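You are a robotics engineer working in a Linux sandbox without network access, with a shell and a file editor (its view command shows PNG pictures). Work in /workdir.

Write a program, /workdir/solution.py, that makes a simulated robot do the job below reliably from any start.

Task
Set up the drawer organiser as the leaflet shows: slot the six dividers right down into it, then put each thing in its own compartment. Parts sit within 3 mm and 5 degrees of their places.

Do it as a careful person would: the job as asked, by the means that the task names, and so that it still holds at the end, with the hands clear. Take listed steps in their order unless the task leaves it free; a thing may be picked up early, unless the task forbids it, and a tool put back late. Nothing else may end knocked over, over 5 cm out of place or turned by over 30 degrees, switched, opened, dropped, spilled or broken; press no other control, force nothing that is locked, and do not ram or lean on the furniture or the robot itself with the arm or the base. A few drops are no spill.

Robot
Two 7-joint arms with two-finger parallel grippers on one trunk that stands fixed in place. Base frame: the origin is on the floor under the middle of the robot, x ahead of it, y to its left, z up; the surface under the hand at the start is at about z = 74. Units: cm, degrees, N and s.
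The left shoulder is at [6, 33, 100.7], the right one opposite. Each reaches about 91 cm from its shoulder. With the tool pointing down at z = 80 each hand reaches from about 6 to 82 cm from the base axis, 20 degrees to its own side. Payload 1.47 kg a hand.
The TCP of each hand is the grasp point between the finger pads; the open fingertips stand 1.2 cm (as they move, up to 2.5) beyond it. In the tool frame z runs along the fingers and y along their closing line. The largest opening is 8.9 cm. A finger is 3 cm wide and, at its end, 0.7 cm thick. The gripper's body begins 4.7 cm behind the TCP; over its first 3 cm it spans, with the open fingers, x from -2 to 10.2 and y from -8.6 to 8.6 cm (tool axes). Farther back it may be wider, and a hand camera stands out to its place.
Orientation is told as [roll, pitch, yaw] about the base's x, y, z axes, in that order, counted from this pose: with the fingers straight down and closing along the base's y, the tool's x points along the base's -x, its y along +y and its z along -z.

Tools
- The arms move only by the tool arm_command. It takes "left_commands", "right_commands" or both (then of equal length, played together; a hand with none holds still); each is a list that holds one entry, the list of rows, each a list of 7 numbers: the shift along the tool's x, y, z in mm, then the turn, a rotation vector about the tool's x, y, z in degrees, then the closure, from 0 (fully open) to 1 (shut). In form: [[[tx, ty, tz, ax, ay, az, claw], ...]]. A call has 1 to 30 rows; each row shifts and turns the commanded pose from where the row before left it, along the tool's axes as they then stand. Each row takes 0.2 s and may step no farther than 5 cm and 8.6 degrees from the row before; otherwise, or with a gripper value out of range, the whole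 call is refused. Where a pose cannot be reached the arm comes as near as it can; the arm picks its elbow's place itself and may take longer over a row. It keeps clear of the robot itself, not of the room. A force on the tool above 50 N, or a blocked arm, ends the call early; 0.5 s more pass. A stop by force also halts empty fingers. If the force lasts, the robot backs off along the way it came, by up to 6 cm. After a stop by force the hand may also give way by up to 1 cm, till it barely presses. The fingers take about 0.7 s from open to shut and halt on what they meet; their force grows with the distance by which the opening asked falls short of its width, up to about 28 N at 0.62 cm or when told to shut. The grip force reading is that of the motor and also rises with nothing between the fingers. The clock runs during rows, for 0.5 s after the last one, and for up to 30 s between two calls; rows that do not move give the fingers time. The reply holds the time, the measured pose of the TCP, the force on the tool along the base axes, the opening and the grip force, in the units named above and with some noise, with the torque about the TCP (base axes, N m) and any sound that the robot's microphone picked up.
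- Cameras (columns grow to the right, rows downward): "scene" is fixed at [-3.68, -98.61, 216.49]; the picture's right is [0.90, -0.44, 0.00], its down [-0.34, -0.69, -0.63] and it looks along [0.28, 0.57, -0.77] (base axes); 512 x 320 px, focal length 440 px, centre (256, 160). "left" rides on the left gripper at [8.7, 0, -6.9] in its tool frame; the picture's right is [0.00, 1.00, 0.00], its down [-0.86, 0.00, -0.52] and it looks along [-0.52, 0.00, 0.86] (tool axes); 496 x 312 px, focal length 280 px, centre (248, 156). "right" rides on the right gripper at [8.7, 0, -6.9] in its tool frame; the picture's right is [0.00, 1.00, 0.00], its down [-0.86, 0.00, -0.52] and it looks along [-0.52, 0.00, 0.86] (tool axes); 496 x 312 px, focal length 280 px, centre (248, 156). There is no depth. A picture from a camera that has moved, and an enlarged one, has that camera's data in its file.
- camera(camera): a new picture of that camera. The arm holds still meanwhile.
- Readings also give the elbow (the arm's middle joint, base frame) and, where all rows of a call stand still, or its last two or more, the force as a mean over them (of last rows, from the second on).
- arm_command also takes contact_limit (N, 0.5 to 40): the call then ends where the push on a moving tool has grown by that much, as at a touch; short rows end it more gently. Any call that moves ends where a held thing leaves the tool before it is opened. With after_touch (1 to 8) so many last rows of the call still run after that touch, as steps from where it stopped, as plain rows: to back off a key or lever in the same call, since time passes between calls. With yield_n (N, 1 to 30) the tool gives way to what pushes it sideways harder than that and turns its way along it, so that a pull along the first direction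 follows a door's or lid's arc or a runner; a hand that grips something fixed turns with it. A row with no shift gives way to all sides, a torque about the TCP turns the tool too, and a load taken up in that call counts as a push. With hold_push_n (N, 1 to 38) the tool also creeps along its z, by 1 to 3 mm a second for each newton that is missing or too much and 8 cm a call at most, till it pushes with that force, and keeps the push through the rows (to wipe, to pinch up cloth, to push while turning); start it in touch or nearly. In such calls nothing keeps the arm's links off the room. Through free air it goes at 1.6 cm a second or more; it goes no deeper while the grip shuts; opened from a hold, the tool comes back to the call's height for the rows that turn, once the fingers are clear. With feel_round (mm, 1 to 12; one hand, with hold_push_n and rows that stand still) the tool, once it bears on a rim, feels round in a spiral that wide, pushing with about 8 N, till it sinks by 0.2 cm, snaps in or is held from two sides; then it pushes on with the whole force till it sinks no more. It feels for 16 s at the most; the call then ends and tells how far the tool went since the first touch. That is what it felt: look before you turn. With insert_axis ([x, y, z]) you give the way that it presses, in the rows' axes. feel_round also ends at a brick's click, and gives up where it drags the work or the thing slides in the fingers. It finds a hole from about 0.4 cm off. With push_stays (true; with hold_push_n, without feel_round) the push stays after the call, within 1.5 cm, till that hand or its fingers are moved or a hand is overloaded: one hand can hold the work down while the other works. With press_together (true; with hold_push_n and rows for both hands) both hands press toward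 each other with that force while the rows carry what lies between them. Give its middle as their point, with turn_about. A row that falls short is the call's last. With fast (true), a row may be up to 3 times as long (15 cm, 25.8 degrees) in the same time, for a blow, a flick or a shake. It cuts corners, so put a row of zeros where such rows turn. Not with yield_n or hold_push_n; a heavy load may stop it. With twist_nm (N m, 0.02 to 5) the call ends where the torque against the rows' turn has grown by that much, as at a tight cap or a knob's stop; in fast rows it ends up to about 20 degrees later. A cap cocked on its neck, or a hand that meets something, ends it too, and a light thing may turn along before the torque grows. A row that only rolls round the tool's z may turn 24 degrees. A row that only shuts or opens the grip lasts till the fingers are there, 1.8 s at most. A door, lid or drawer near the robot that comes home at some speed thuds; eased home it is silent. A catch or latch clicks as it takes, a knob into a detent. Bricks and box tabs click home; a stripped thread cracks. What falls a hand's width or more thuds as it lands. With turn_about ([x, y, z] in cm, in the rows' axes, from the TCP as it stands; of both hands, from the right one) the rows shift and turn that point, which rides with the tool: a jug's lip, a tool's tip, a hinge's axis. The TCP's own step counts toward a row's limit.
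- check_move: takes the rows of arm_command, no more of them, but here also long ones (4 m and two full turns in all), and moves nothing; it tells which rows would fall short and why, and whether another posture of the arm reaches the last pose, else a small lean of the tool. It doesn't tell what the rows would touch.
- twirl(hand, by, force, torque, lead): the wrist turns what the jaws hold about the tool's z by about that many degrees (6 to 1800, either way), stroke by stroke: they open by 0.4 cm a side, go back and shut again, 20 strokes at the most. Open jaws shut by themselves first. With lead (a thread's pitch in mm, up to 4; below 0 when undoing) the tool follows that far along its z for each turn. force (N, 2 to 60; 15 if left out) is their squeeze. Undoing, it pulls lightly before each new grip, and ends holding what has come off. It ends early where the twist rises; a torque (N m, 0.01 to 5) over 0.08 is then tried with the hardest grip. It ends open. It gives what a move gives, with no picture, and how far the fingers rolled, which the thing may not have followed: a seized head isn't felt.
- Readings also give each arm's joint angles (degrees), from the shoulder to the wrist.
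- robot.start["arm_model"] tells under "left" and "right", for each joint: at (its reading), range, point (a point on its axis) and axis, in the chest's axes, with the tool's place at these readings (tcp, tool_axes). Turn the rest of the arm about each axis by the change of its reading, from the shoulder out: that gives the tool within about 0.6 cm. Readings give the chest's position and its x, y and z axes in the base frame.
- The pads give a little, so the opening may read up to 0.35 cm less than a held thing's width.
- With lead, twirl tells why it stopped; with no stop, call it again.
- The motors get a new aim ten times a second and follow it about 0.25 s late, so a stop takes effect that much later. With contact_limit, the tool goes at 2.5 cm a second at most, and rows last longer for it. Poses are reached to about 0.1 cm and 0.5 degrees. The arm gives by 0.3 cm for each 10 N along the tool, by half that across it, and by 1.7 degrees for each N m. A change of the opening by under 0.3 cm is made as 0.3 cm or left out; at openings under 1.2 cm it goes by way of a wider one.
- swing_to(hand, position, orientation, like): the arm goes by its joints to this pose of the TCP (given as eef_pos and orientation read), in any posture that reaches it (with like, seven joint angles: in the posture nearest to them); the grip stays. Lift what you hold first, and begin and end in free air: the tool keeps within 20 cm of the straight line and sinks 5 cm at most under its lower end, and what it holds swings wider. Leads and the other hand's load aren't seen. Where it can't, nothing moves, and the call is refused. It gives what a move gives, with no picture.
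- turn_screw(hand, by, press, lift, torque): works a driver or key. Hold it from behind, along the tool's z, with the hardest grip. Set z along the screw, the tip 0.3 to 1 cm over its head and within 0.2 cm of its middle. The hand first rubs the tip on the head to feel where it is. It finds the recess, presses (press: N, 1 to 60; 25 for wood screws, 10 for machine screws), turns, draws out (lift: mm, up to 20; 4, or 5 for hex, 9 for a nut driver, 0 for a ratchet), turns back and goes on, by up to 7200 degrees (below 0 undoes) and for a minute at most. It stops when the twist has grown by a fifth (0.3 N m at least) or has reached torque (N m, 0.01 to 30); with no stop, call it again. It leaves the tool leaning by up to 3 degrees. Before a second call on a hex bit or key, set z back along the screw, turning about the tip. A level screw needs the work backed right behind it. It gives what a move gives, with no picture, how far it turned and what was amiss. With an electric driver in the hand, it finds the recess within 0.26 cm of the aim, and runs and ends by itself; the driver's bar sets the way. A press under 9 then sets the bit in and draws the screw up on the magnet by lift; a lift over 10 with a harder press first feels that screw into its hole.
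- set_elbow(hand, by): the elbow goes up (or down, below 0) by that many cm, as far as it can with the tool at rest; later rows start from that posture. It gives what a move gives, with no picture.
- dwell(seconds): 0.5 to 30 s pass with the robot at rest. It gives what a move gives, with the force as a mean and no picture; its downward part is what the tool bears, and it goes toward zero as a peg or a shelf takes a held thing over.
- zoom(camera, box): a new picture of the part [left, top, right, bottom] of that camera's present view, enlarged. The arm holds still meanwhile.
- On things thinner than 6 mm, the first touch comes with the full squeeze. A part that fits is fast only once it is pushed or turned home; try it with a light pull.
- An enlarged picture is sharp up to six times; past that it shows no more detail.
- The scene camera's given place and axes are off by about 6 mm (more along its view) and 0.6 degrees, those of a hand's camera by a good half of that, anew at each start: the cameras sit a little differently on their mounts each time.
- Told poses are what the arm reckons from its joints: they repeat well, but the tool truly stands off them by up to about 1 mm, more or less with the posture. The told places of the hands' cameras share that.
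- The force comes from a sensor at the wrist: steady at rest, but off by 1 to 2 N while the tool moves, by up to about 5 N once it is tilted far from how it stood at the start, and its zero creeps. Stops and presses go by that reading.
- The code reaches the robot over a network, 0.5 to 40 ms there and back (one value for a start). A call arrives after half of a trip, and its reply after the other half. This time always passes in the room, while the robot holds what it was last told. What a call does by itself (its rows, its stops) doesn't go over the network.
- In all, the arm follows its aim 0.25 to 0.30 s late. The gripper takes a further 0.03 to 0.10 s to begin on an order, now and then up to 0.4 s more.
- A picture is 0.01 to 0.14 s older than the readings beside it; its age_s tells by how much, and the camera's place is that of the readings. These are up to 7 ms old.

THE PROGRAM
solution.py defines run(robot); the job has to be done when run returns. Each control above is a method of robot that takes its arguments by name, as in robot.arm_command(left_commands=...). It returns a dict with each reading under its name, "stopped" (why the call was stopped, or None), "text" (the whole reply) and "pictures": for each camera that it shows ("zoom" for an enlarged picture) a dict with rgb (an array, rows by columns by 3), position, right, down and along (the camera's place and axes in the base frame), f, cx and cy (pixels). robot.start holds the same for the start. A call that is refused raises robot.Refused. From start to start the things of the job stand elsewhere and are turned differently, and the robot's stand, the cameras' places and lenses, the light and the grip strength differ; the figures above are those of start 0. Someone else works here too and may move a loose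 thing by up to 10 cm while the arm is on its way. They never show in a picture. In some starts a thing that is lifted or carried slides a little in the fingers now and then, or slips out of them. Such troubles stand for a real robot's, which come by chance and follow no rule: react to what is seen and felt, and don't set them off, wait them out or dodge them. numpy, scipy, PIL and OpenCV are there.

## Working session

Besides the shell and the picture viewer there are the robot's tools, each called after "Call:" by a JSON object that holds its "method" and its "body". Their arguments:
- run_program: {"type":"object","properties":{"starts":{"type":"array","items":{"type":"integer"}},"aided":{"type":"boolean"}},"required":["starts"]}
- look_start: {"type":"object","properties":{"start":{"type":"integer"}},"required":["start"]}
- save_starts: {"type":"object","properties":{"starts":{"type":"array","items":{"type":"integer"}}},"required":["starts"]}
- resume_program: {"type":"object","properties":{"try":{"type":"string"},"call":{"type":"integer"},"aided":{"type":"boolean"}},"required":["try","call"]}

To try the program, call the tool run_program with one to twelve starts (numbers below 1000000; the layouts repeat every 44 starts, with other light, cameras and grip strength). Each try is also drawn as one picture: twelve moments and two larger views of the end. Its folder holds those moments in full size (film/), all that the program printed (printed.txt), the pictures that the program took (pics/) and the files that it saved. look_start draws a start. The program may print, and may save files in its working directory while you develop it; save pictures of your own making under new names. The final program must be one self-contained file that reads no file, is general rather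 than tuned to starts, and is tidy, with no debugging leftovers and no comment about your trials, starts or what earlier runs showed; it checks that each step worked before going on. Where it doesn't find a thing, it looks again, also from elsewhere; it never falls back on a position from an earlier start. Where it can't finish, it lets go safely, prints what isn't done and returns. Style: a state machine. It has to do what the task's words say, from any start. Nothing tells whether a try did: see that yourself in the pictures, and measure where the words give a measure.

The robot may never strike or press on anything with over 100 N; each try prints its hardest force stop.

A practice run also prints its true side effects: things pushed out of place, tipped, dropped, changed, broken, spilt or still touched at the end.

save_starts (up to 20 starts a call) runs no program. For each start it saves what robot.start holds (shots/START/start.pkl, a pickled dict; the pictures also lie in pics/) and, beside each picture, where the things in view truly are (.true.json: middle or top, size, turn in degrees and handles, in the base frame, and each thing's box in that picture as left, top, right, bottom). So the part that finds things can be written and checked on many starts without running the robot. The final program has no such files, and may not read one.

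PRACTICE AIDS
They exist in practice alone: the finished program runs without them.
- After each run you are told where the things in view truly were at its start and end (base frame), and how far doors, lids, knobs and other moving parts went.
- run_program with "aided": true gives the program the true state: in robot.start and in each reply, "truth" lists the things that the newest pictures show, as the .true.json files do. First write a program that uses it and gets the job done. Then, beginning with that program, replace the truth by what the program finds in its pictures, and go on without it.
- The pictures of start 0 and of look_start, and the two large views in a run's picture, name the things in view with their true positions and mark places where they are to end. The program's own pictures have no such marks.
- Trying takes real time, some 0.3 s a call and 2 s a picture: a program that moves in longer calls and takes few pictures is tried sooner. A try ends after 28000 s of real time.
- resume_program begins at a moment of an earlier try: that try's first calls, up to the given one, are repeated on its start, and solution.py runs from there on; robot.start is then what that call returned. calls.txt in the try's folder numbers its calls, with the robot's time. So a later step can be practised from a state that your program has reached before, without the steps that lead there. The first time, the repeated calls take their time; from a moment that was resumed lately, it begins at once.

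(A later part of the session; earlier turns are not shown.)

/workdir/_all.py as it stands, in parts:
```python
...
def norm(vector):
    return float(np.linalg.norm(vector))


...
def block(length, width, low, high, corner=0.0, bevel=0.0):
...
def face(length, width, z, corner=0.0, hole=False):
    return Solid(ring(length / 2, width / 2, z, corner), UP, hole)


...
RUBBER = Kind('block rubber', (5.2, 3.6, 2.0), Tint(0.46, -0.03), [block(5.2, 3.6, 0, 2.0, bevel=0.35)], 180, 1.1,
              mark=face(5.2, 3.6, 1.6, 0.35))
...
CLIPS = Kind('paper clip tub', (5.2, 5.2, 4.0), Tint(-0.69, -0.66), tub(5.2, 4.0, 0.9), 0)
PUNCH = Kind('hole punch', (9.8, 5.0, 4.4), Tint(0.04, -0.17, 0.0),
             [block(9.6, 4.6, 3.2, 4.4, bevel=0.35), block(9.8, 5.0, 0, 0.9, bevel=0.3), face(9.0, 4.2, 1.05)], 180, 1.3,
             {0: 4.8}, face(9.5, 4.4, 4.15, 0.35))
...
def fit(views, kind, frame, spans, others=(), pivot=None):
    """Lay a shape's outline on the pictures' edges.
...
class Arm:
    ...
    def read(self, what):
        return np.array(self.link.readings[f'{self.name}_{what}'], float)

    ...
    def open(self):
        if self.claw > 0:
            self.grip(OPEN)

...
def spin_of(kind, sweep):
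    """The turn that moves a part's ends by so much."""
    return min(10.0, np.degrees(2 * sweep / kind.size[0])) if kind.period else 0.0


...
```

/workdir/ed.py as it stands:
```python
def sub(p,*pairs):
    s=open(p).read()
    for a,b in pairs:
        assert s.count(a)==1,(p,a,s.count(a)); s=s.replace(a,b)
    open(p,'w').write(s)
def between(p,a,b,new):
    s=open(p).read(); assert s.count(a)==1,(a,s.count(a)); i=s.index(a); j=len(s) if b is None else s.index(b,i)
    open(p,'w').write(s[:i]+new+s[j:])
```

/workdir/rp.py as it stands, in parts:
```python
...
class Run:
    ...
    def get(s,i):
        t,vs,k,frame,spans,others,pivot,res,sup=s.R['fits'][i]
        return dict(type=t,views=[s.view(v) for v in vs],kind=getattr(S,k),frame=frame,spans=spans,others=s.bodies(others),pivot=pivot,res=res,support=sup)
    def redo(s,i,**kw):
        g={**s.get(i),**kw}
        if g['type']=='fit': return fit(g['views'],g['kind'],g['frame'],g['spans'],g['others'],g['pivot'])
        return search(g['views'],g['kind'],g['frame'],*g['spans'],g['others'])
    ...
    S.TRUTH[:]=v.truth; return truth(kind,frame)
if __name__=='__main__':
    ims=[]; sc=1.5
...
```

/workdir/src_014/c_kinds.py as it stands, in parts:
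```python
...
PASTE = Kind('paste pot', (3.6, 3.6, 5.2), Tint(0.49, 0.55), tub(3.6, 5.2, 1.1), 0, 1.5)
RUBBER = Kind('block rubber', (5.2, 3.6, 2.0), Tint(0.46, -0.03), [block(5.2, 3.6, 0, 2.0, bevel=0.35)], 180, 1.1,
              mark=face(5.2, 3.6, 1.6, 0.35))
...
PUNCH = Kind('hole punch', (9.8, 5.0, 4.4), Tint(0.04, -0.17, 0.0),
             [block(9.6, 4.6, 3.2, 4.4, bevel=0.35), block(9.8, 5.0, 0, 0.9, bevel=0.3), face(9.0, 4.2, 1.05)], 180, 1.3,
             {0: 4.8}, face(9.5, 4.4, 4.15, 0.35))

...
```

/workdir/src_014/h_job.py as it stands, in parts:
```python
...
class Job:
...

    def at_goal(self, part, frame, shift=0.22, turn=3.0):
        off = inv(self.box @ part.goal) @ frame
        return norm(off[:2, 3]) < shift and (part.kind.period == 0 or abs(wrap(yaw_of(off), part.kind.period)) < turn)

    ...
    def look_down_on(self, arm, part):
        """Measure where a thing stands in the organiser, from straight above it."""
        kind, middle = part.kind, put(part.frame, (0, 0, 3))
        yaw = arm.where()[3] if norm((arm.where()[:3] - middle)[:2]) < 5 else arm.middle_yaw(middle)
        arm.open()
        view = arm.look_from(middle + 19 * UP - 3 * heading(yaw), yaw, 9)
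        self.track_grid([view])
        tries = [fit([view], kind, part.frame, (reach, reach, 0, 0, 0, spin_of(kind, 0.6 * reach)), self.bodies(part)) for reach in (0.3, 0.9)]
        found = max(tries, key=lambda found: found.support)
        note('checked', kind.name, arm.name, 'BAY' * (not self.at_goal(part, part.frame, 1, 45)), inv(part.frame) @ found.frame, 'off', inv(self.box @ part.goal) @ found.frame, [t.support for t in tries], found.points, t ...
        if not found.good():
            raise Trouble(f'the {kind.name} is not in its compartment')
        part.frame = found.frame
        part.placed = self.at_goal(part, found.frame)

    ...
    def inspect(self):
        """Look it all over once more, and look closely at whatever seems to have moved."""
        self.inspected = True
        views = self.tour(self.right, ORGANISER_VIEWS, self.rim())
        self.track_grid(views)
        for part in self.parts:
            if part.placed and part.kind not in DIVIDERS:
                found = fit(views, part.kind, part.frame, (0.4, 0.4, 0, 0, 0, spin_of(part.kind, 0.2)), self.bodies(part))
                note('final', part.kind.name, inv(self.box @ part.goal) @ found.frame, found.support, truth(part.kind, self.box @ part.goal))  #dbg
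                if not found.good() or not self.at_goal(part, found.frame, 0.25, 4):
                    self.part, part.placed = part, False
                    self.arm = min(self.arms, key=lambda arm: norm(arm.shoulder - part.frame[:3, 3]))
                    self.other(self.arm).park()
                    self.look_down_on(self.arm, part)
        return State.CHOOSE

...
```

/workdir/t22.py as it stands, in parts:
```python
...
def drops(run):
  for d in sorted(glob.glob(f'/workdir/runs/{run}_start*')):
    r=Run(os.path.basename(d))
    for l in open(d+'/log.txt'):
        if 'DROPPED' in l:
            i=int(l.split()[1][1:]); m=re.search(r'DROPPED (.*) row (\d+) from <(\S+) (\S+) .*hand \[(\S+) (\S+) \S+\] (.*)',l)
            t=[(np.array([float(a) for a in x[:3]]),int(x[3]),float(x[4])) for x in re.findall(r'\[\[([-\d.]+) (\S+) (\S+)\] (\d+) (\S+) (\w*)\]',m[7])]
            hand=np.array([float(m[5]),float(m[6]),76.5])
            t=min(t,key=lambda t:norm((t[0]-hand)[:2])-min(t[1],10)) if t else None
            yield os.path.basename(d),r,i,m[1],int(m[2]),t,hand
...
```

View /workdir/runs/018_start31/film.png

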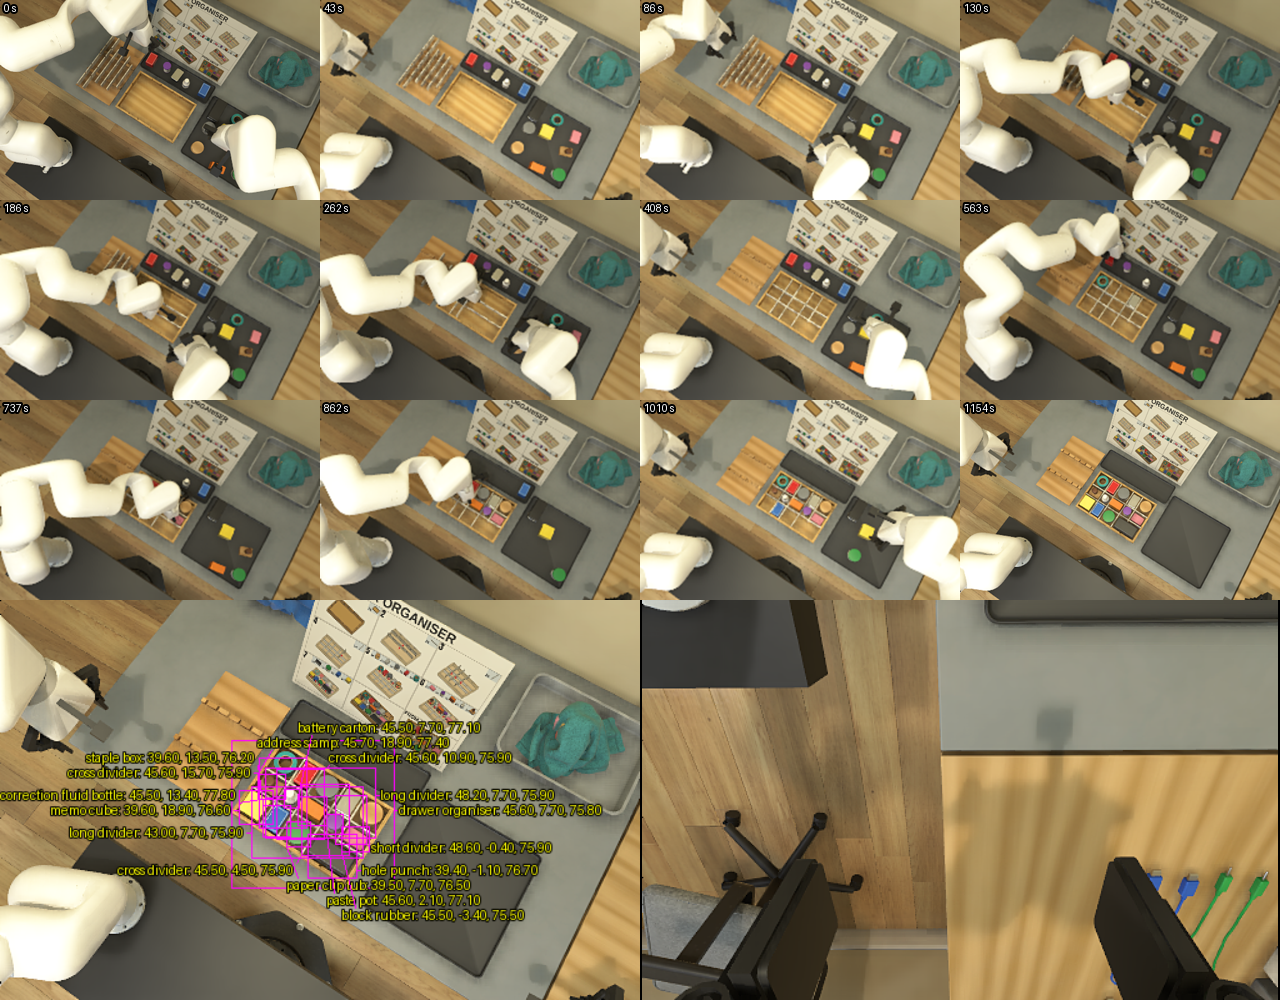

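```bash
cd /workdir && python rp.py 018_start29 x1.5 225 231 237 228 161 250
```

```text
(no output)
```

View /workdir/pics/v.png

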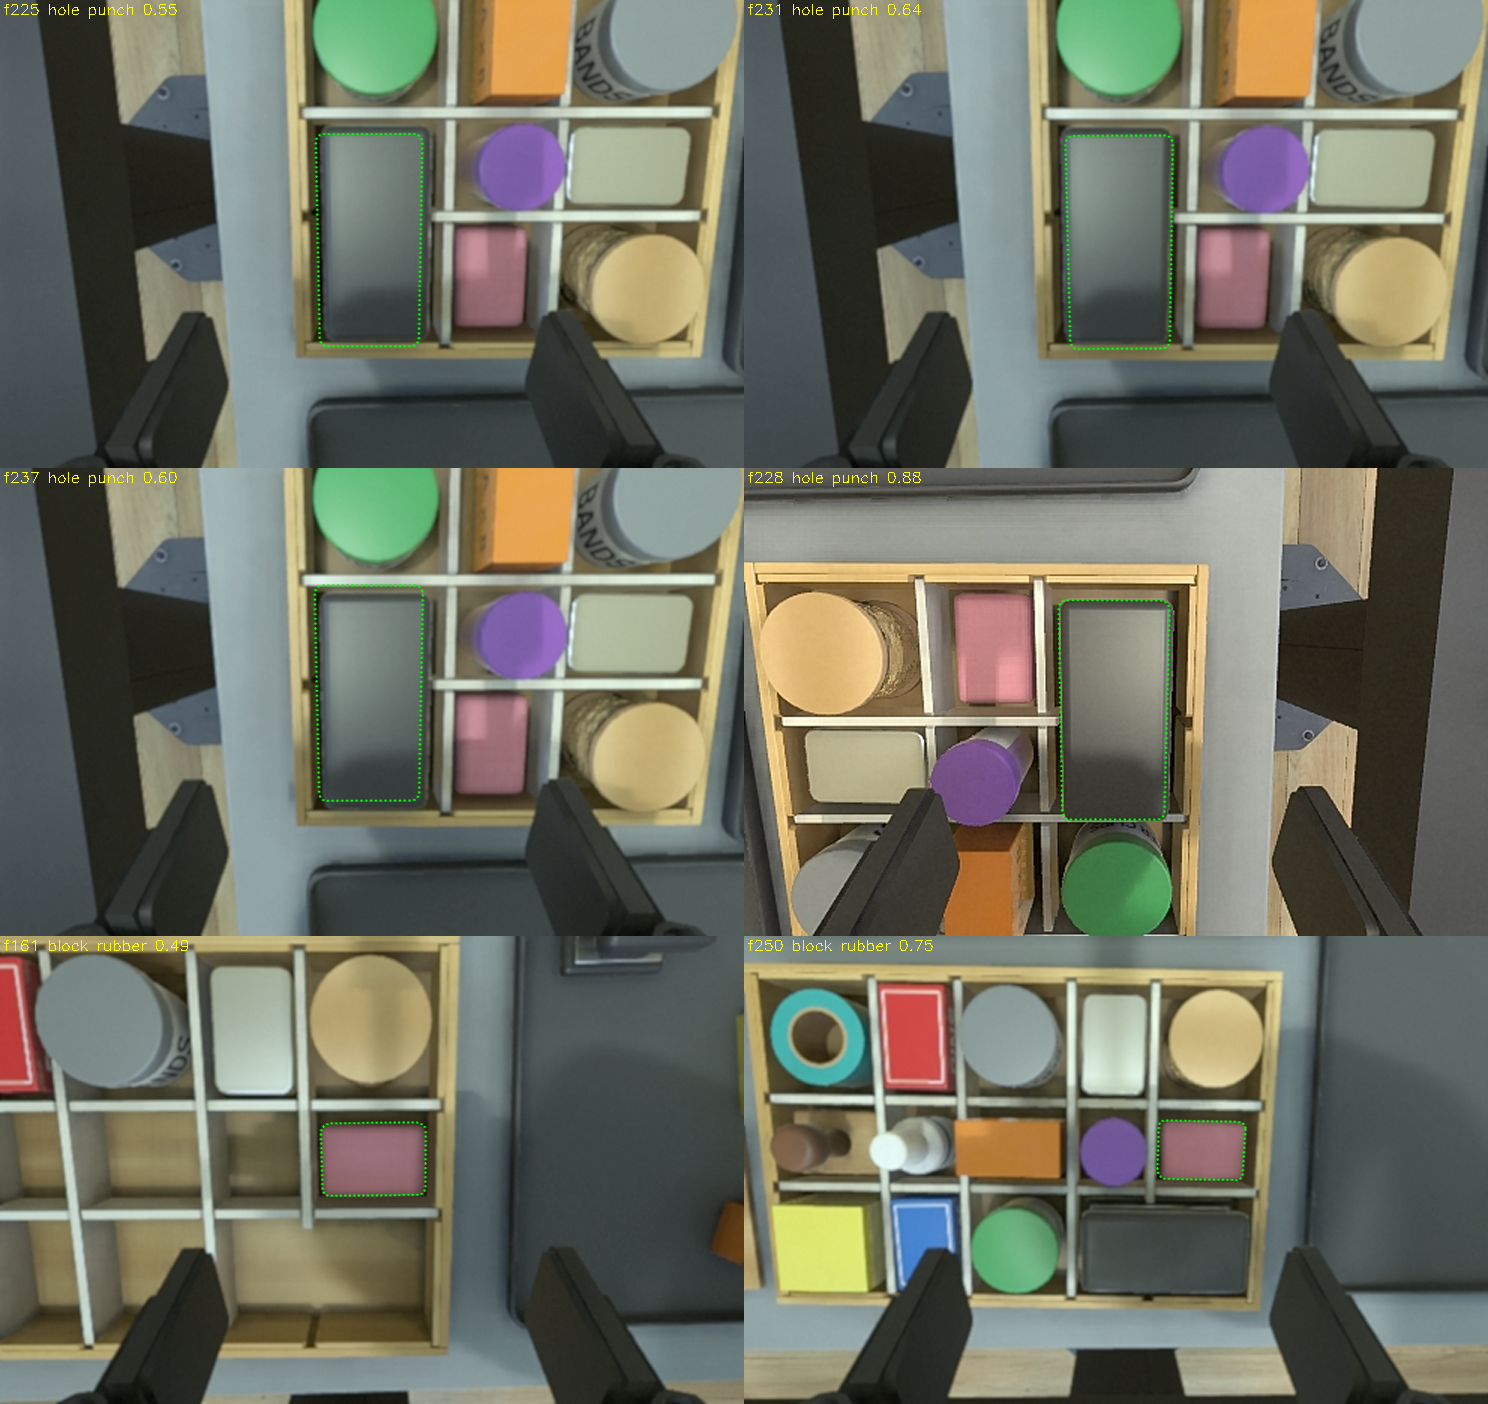

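```bash
cd /workdir && cat > t23.py <<'EOF'
from rp import *
import os,re,dataclasses
from multiprocessing import Pool
def variants(name):
    if name=='hole punch':
        b=PUNCH.solids
        return {'base':b,'face.35':[*b,face(8.9,3.9,4.4,0.1)],'face.45':[*b,face(8.7,3.7,4.4,0.1)],
                'big+face':[block(9.7,4.7,3.2,4.4,bevel=.4),*b[1:],face(8.9,3.9,4.4,.1)],'big':[block(9.7,4.7,3.2,4.4,bevel=.4),*b[1:]],'bigger+face':[block(9.8,4.8,3.2,4.4,bevel=.45),*b[1:],face(8.9,3.9,4.4,.1)]}
    return {'base':RUBBER.solids,'big':[block(5.26,3.68,0,2.0,bevel=.3)],'b.25':[block(5.2,3.6,0,2.0,bevel=.25)],'face':[*RUBBER.solids,face(4.5,2.9,2.0,.1)],'big+face':[block(5.26,3.68,0,2.0,bevel=.3),face(4.6,3.0,2.0,.1)]}
def one(d):
    out=[];r=Run(os.path.basename(d))
    for l in open(d+'/log.txt'):
        m=re.match(r'c\d+ f(\d+) checked (hole punch|block rubber) .*TRUE',l)
        if not m: continue
        g=r.get(int(m[1])); k=g['kind']; ts=[t for t in g['views'][0].truth if t['name']==k.name]
        for n,sol in variants(k.name).items():
            kk=dataclasses.replace(k,solids=sol)
            f=max([fit(g['views'],kk,g['frame'],(q,q,0,0,0,spin_of(k,.6*q)),g['others']) for q in (.3,.9)],key=lambda f:f.support)
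            out.append((k.name,n,norm(f.frame[:2,3]-ts[0]['centre'][:2]),f.support,os.path.basename(d)+':'+m[1]))
    return out
if __name__=='__main__':
    ds=[d for r in ('011','013','018') for d in glob.glob(f'/workdir/runs/{r}_start*')]
    R=sum(Pool(2).map(one,ds),[])
    for key in sorted({x[:2] for x in R}):
        X=sorted([x for x in R if x[:2]==key],key=lambda x:-x[2]); E=np.array([x[2] for x in X]); Sx=np.array([x[3] for x in X])
        print(key,len(E),'mean %.3f p90 %.3f'%(E.mean(),np.percentile(E,90)),'sup med %.2f min %.2f'%(np.median(Sx),Sx.min()),[('%.2f'%x[2],x[4]) for x in X[:3]])
EOF
python t23.py
```

```text
('block rubber', 'b.25') 36 mean 0.079 p90 0.141 sup med 0.58 min 0.43 [('0.20', '013_start15:141'), ('0.20', '018_start29:158'), ('0.16', '018_start29:161')]
('block rubber', 'base') 36 mean 0.062 p90 0.113 sup med 0.73 min 0.47 [('0.13', '018_start29:161'), ('0.13', '013_start44:157'), ('0.13', '018_start26:155')]
('block rubber', 'big') 36 mean 0.083 p90 0.140 sup med 0.49 min 0.37 [('0.20', '018_start29:161'), ('0.17', '018_start21:141'), ('0.15', '013_start18:141')]
('block rubber', 'big+face') 36 mean 0.128 p90 0.221 sup med 0.36 min 0.21 [('0.29', '013_start44:157'), ('0.27', '018_start23:164'), ('0.24', '013_start15:141')]
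('block rubber', 'face') 36 mean 0.070 p90 0.125 sup med 0.44 min 0.25 [('0.18', '013_start8:162'), ('0.15', '018_start26:155'), ('0.13', '018_start29:161')]
('hole punch', 'base') 43 mean 0.147 p90 0.225 sup med 0.66 min 0.45 [('0.45', '018_start29:225'), ('0.41', '018_start29:237'), ('0.38', '018_start29:231')]
('hole punch', 'big') 43 mean 0.100 p90 0.172 sup med 0.85 min 0.58 [('0.32', '018_start29:225'), ('0.23', '018_start29:237'), ('0.22', '018_start26:230')]
('hole punch', 'big+face') 43 mean 0.077 p90 0.131 sup med 0.73 min 0.40 [('0.42', '018_start29:237'), ('0.22', '018_start26:230'), ('0.16', '018_start23:231')]
('hole punch', 'bigger+face') 43 mean 0.069 p90 0.124 sup med 0.67 min 0.42 [('0.18', '018_start23:231'), ('0.15', '018_start26:230'), ('0.14', '018_start25:221')]
('hole punch', 'face.35') 43 mean 0.089 p90 0.123 sup med 0.63 min 0.43 [('0.55', '018_start29:231'), ('0.44', '018_start29:225'), ('0.38', '018_start29:237')]
('hole punch', 'face.45') 43 mean 0.242 p90 0.655 sup med 0.48 min 0.37 [('1.39', '018_start29:240'), ('1.08', '018_start29:237'), ('1.05', '018_start29:225')]
```

```bash
cd /workdir && python - <<'EOF'
s=open('t23.py').read()
i=s.index('def variants'); j=s.index('def one')
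s=s[:i]+'''def variants(name):
    if name=='hole punch':
        b=PUNCH.solids; o={}
        for L,W,bv in ((9.7,4.7,.35),(9.8,4.8,.45),(9.8,4.7,.4),(9.75,4.8,.4),(9.8,4.8,.55)):
            o[f'{L} {W} {bv}']=[block(L,W,3.2,4.4,bevel=bv),*b[1:]]
            for fl,fw in ((8.9,3.9),(9.0,4.0)): o[f'{L} {W} {bv} f{fl}']=[block(L,W,3.2,4.4,bevel=bv),*b[1:],face(fl,fw,4.4,.1)]
        return o
    return {f'{L} {W} {bv}':[block(L,W,0,2.0,bevel=bv)] for L,W,bv in ((5.2,3.6,.35),(5.2,3.6,.45),(5.15,3.55,.35),(5.1,3.5,.35),(5.2,3.6,.55),(5.15,3.5,.35))}
'''+s[j:]
open('t23.py','w').write(s)
EOF
python t23.py | cut -c1-200
```

```text
('block rubber', '5.1 3.5 0.35') 36 mean 0.084 p90 0.133 sup med 0.86 min 0.52 [('0.17', '018_start26:155'), ('0.15', '018_start27:144'), ('0.14', '011_start2:136')]
('block rubber', '5.15 3.5 0.35') 36 mean 0.073 p90 0.132 sup med 0.80 min 0.52 [('0.17', '018_start26:155'), ('0.14', '013_start44:157'), ('0.14', '011_start2:136')]
('block rubber', '5.15 3.55 0.35') 36 mean 0.064 p90 0.112 sup med 0.84 min 0.51 [('0.13', '018_start26:155'), ('0.13', '013_start44:157'), ('0.12', '011_start13:157')]
('block rubber', '5.2 3.6 0.35') 36 mean 0.062 p90 0.113 sup med 0.73 min 0.47 [('0.13', '018_start29:161'), ('0.13', '013_start44:157'), ('0.13', '018_start26:155')]
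('block rubber', '5.2 3.6 0.45') 36 mean 0.062 p90 0.109 sup med 0.82 min 0.54 [('0.13', '013_start44:157'), ('0.12', '018_start26:155'), ('0.11', '018_start27:144')]
('block rubber', '5.2 3.6 0.55') 36 mean 0.071 p90 0.126 sup med 0.87 min 0.55 [('0.14', '011_start13:157'), ('0.14', '013_start44:157'), ('0.13', '018_start27:144')]
('hole punch', '9.7 4.7 0.35') 43 mean 0.096 p90 0.161 sup med 0.85 min 0.65 [('0.30', '018_start29:225'), ('0.21', '018_start26:230'), ('0.18', '018_start23:231')]
('hole punch', '9.7 4.7 0.35 f8.9') 43 mean 0.070 p90 0.127 sup med 0.73 min 0.57 [('0.21', '018_start26:230'), ('0.16', '018_start23:231'), ('0.14', '013_start46:255')]
('hole punch', '9.7 4.7 0.35 f9.0') 43 mean 0.091 p90 0.147 sup med 0.69 min 0.39 [('0.35', '018_start29:231'), ('0.20', '018_start26:230'), ('0.19', '018_start23:231')]
('hole punch', '9.75 4.8 0.4') 43 mean 0.070 p90 0.121 sup med 0.84 min 0.68 [('0.16', '018_start26:230'), ('0.16', '018_start23:231'), ('0.14', '011_start2:192')]
('hole punch', '9.75 4.8 0.4 f8.9') 43 mean 0.062 p90 0.111 sup med 0.73 min 0.50 [('0.15', '018_start26:230'), ('0.15', '018_start23:231'), ('0.12', '011_start2:192')]
('hole punch', '9.75 4.8 0.4 f9.0') 43 mean 0.072 p90 0.123 sup med 0.72 min 0.61 [('0.17', '018_start26:230'), ('0.16', '018_start23:231'), ('0.15', '011_start2:192')]
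('hole punch', '9.8 4.7 0.4') 43 mean 0.119 p90 0.210 sup med 0.88 min 0.38 [('0.31', '018_start29:225'), ('0.24', '018_start29:237'), ('0.22', '018_start29:240')]
('hole punch', '9.8 4.7 0.4 f8.9') 43 mean 0.085 p90 0.142 sup med 0.67 min 0.33 [('0.21', '018_start26:230'), ('0.20', '018_start23:231'), ('0.18', '018_start29:237')]
('hole punch', '9.8 4.7 0.4 f9.0') 43 mean 0.103 p90 0.171 sup med 0.69 min 0.39 [('0.35', '018_start29:231'), ('0.21', '018_start23:231'), ('0.21', '018_start26:230')]
('hole punch', '9.8 4.8 0.45') 43 mean 0.089 p90 0.139 sup med 0.82 min 0.43 [('0.26', '018_start29:225'), ('0.19', '018_start23:231'), ('0.17', '018_start26:230')]
('hole punch', '9.8 4.8 0.45 f8.9') 43 mean 0.069 p90 0.124 sup med 0.67 min 0.42 [('0.18', '018_start23:231'), ('0.15', '018_start26:230'), ('0.14', '018_start25:221')]
('hole punch', '9.8 4.8 0.45 f9.0') 43 mean 0.079 p90 0.130 sup med 0.70 min 0.59 [('0.19', '018_start23:231'), ('0.17', '018_start26:230'), ('0.16', '011_start2:192')]
('hole punch', '9.8 4.8 0.55') 43 mean 0.095 p90 0.167 sup med 0.81 min 0.51 [('0.27', '018_start29:225'), ('0.20', '018_start26:230'), ('0.20', '018_start23:231')]
('hole punch', '9.8 4.8 0.55 f8.9') 43 mean 0.077 p90 0.142 sup med 0.69 min 0.44 [('0.41', '018_start29:237'), ('0.19', '013_start14:205'), ('0.17', '018_start26:230')]
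('hole punch', '9.8 4.8 0.55 f9.0') 43 mean 0.082 p90 0.140 sup med 0.66 min 0.57 [('0.20', '018_start23:231'), ('0.19', '018_start26:230'), ('0.17', '011_start2:192')]
```

```bash
cd /workdir && python - <<'EOF'
from ed import *
sub('src/c_kinds.py',("[block(9.6, 4.6, 3.2, 4.4, bevel=0.35), block(9.8, 5.0, 0, 0.9, bevel=0.3), face(9.0, 4.2, 1.05)], 180, 1.3,\n             {0: 4.8}, face(9.5, 4.4, 4.15, 0.35))",
 "[block(9.75, 4.8, 3.2, 4.4, bevel=0.4), face(8.9, 3.9, 4.4, 0.1), block(9.8, 5.0, 0, 0.9, bevel=0.3), face(9.0, 4.2, 1.05)],\n             180, 1.3, {0: 4.8}, face(9.5, 4.4, 4.15, 0.35))"),
 ("block(5.2, 3.6, 0, 2.0, bevel=0.35)","block(5.2, 3.6, 0, 2.0, bevel=0.45)"))
EOF
cat > t24.py <<'EOF'
from rp import *
import os,re
from multiprocessing import Pool
def one(d):
    out=[];r=Run(os.path.basename(d))
    for l in open(d+'/log.txt'):
        m=re.match(r'c\d+ f(\d+) (above|final) (hole punch|block rubber) (\w*).*TRUE',l)
        if m:
            g=r.get(int(m[1])); k=g['kind']; ts=[t for v in g['views'] for t in v.truth if t['name']==k.name]
            if not ts: continue
            f=r.redo(int(m[1])); e=lambda F:norm(F[:2,3]-ts[0]['centre'][:2])
            out.append((k.name,m[2]+m[4],e(g['res']),g['support'],e(f.frame),f.support))
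    for i,x in enumerate(r.R['fits']):
        if x[2] in('PUNCH','RUBBER') and x[0]=='fit' and x[6] is not None:
            f=r.redo(i); out.append((x[2],'slide',abs((x[7]-x[3])[2,3]),x[8],abs((f.frame-x[3])[2,3]),f.support))
        if x[2]=='PUNCH' and x[0]=='search':
            f=r.redo(i)[0][1]; out.append((x[2],'search',0,x[8],norm((f.frame-x[7])[:2,3]),f.support))
    return out
if __name__=='__main__':
    ds=[d for r in ('013','018') for d in glob.glob(f'/workdir/runs/{r}_start*')]
    R=sum(Pool(2).map(one,ds),[])
    for key in sorted({x[:2] for x in R}):
        X=np.array([x[2:] for x in R if x[:2]==key])
        print(key,len(X),'old err %.2f max %.2f sup %.2f min %.2f | new err %.2f max %.2f sup %.2f min %.2f'%tuple(f(X[:,c]) for c,f in ((0,np.mean),(0,np.max),(1,np.median),(1,np.min),(2,np.mean),(2,np.max),(3,np.median),(3,np.min))))
EOF
python t24.py
python - <<'EOF'
import glob,re,numpy as np,collections
D=collections.defaultdict(list)
for d in glob.glob('/workdir/runs/01[138]_start*'):
    prev=''
    for l in open(d+'/log.txt'):
        if '== NUDGE' in l: prev='N'
        if '== PLACE' in l: prev='P'
        m=re.match(r'c\d+ f\d+ checked (.*) (left|right)  <.*off <(\S+) (\S+) \S+\|\S+ \S+ (\S+)>',l)
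        if m: D[m[1],prev].append((np.hypot(float(m[3]),float(m[4])),abs(float(m[5]))))
for k in sorted(D):
    X=np.array(D[k]); print(k,len(X),np.histogram(X[:,0],[0,.1,.15,.18,.22,.3,9])[0],np.histogram(X[:,1],[0,1.5,2,2.5,3,99])[0])
EOF
```

```text
('PUNCH', 'search') 42 old err 0.00 max 0.00 sup 0.62 min 0.39 | new err 0.16 max 0.46 sup 0.57 min 0.42
('PUNCH', 'slide') 48 old err 0.13 max 0.40 sup 0.57 min 0.37 | new err 0.09 max 0.54 sup 0.49 min 0.38
('RUBBER', 'slide') 54 old err 0.23 max 0.55 sup 0.88 min 0.42 | new err 0.10 max 0.43 sup 0.85 min 0.45
('block rubber', 'abovehigh') 30 old err 0.06 max 0.18 sup 0.97 min 0.92 | new err 0.06 max 0.15 sup 0.91 min 0.57
('block rubber', 'abovelow') 30 old err 0.08 max 0.21 sup 0.96 min 0.85 | new err 0.07 max 0.18 sup 0.79 min 0.55
('block rubber', 'final') 23 old err 0.06 max 0.13 sup 0.80 min 0.60 | new err 0.07 max 0.15 sup 0.75 min 0.63
('hole punch', 'abovehigh') 25 old err 0.06 max 0.17 sup 0.73 min 0.59 | new err 0.07 max 0.20 sup 0.56 min 0.48
('hole punch', 'abovelow') 24 old err 0.06 max 0.20 sup 0.65 min 0.50 | new err 0.07 max 0.15 sup 0.47 min 0.40
('hole punch', 'final') 24 old err 0.10 max 0.22 sup 0.66 min 0.38 | new err 0.09 max 0.16 sup 0.63 min 0.37
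('address stamp', 'N') 2 [2 0 0 0 0 0] [1 0 0 1 0]
('address stamp', 'P') 36 [35  1  0  0  0  0] [32  1  1  0  2]
('battery carton', 'P') 36 [36  0  0  0  0  0] [36  0  0  0  0]
('block rubber', 'N') 1 [0 0 0 1 0 0] [1 0 0 0 0]
('block rubber', 'P') 35 [26  5  2  1  0  1] [33  1  0  1  0]
('correction fluid bottle', 'P') 36 [28  8  0  0  0  0] [36  0  0  0  0]
('drawing pin box', 'P') 36 [33  2  1  0  0  0] [35  0  1  0  0]
('hole punch', 'N') 6 [0 1 0 0 3 2] [6 0 0 0 0]
('hole punch', 'P') 37 [13 15  7  1  0  1] [37  0  0  0  0]
('memo cube', 'P') 36 [32  4  0  0  0  0] [36  0  0  0  0]
('paper clip tub', 'N') 3 [2 1 0 0 0 0] [3 0 0 0 0]
('paper clip tub', 'P') 35 [13  8  8  3  2  1] [35  0  0  0  0]
('paste pot', 'P') 36 [32  3  1  0  0  0] [36  0  0  0  0]
('rubber band tub', 'N') 1 [1 0 0 0 0 0] [1 0 0 0 0]
('rubber band tub', 'P') 36 [31  3  1  0  1  0] [36  0  0  0  0]
('stamp tin', 'N') 20 [13  5  1  1  0  0] [16  1  0  2  1]
('stamp tin', 'P') 38 [13  2  2  6  9  6] [25  1  3  3  6]
('staple box', 'P') 36 [32  3  0  1  0  0] [35  1  0  0  0]
('twine spool', 'P') 36 [32  4  0  0  0  0] [36  0  0  0  0]
('washi tape roll', 'N') 1 [1 0 0 0 0 0] [1 0 0 0 0]
('washi tape roll', 'P') 36 [25  9  1  0  1  0] [36  0  0  0  0]
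```

```bash
cd /workdir && python - <<'EOF'
from ed import *
sub('src/c_kinds.py',("[block(9.75, 4.8, 3.2, 4.4, bevel=0.4), face(8.9, 3.9, 4.4, 0.1), block(9.8, 5.0, 0, 0.9, bevel=0.3), face(9.0, 4.2, 1.05)],\n             180, 1.3, {0: 4.8}, face(9.5, 4.4, 4.15, 0.35))",
"[block(9.75, 4.8, 3.2, 4.4, bevel=0.4), block(9.8, 5.0, 0, 0.9, bevel=0.3), face(9.0, 4.2, 1.05)], 180, 1.3,\n             {0: 4.8}, face(9.6, 4.6, 4.15, 0.35))"),
 ("block(5.2, 3.6, 0, 2.0, bevel=0.45)","block(5.2, 3.6, 0, 2.0, bevel=0.4)"))
sub('src/h_job.py',("def at_goal(self, part, frame, shift=0.22, turn=3.0):","def at_goal(self, part, frame, shift, turn):"),
("part.placed = self.at_goal(part, found.frame)","part.placed = self.at_goal(part, found.frame, min(0.17 + 0.015 * part.attempts, 0.26), min(2.6 + 0.2 * part.attempts, 4))"),
("not self.at_goal(part, found.frame, 0.25, 4)","not self.at_goal(part, found.frame, 0.22, 3.5)"))
EOF
python t24.py; cp -r src src_018; python t22.py 015 2 | tr '|' '\n'
```

```text
('PUNCH', 'search') 42 old err 0.00 max 0.00 sup 0.62 min 0.39 | new err 0.16 max 0.46 sup 0.64 min 0.39
('PUNCH', 'slide') 48 old err 0.13 max 0.40 sup 0.57 min 0.37 | new err 0.13 max 0.60 sup 0.82 min 0.53
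('RUBBER', 'slide') 54 old err 0.23 max 0.55 sup 0.88 min 0.42 | new err 0.15 max 0.49 sup 0.86 min 0.43
('block rubber', 'abovehigh') 30 old err 0.06 max 0.18 sup 0.97 min 0.92 | new err 0.06 max 0.17 sup 0.95 min 0.78
('block rubber', 'abovelow') 30 old err 0.08 max 0.21 sup 0.96 min 0.85 | new err 0.07 max 0.21 sup 0.94 min 0.70
('block rubber', 'final') 23 old err 0.06 max 0.13 sup 0.80 min 0.60 | new err 0.06 max 0.11 sup 0.75 min 0.61
('hole punch', 'abovehigh') 25 old err 0.06 max 0.17 sup 0.73 min 0.59 | new err 0.07 max 0.15 sup 0.56 min 0.48
('hole punch', 'abovelow') 24 old err 0.06 max 0.20 sup 0.65 min 0.50 | new err 0.07 max 0.14 sup 0.59 min 0.44
('hole punch', 'final') 24 old err 0.10 max 0.22 sup 0.66 min 0.38 | new err 0.10 max 0.17 sup 0.67 min 0.45
4 cross di 0 2.0 [0.02 0.80] 
 4 cross di 0 2.0 [0.17 0.77] 
 4 short di 0 2.0 [-2.15 0.92] 
 5 cross di 0 2.0 [0.42 -0.81] 
 5 long div 0 2.0 [-0.02 2.23] 
 5 long div 0 2.0 [0.37 2.38] 
 6 long div 0 2.0 [0.59 4.95] 
 7 cross di 10 2.0 [1.63 3.86] 
 7 long div 0 2.0 [1.40 3.90] 
 7 long div 0 3.1 [0.06 6.19] 
 7 long div 0 3.1 [0.91 6.40] 
 8 cross di 0 3.1 [1.94 6.22] 
 8 cross di 0 3.1 [2.11 6.55] 
 8 cross di 90 1.9 [1.06 8.10] 
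 8 long div 0 3.1 [0.07 7.43] 
 9 cross di 0 2.0 [2.48 4.78] 
 9 cross di 0 3.1 [2.36 6.41] 
 9 long div 90 3.6 [-0.03 5.05] 
 9 long div 90 3.6 [-0.39 4.11] 
 12 cross di 0 1.9 [-2.89 -0.59] 
 12 cross di 90 0.2 [1.15 8.05] 
 21 11
```

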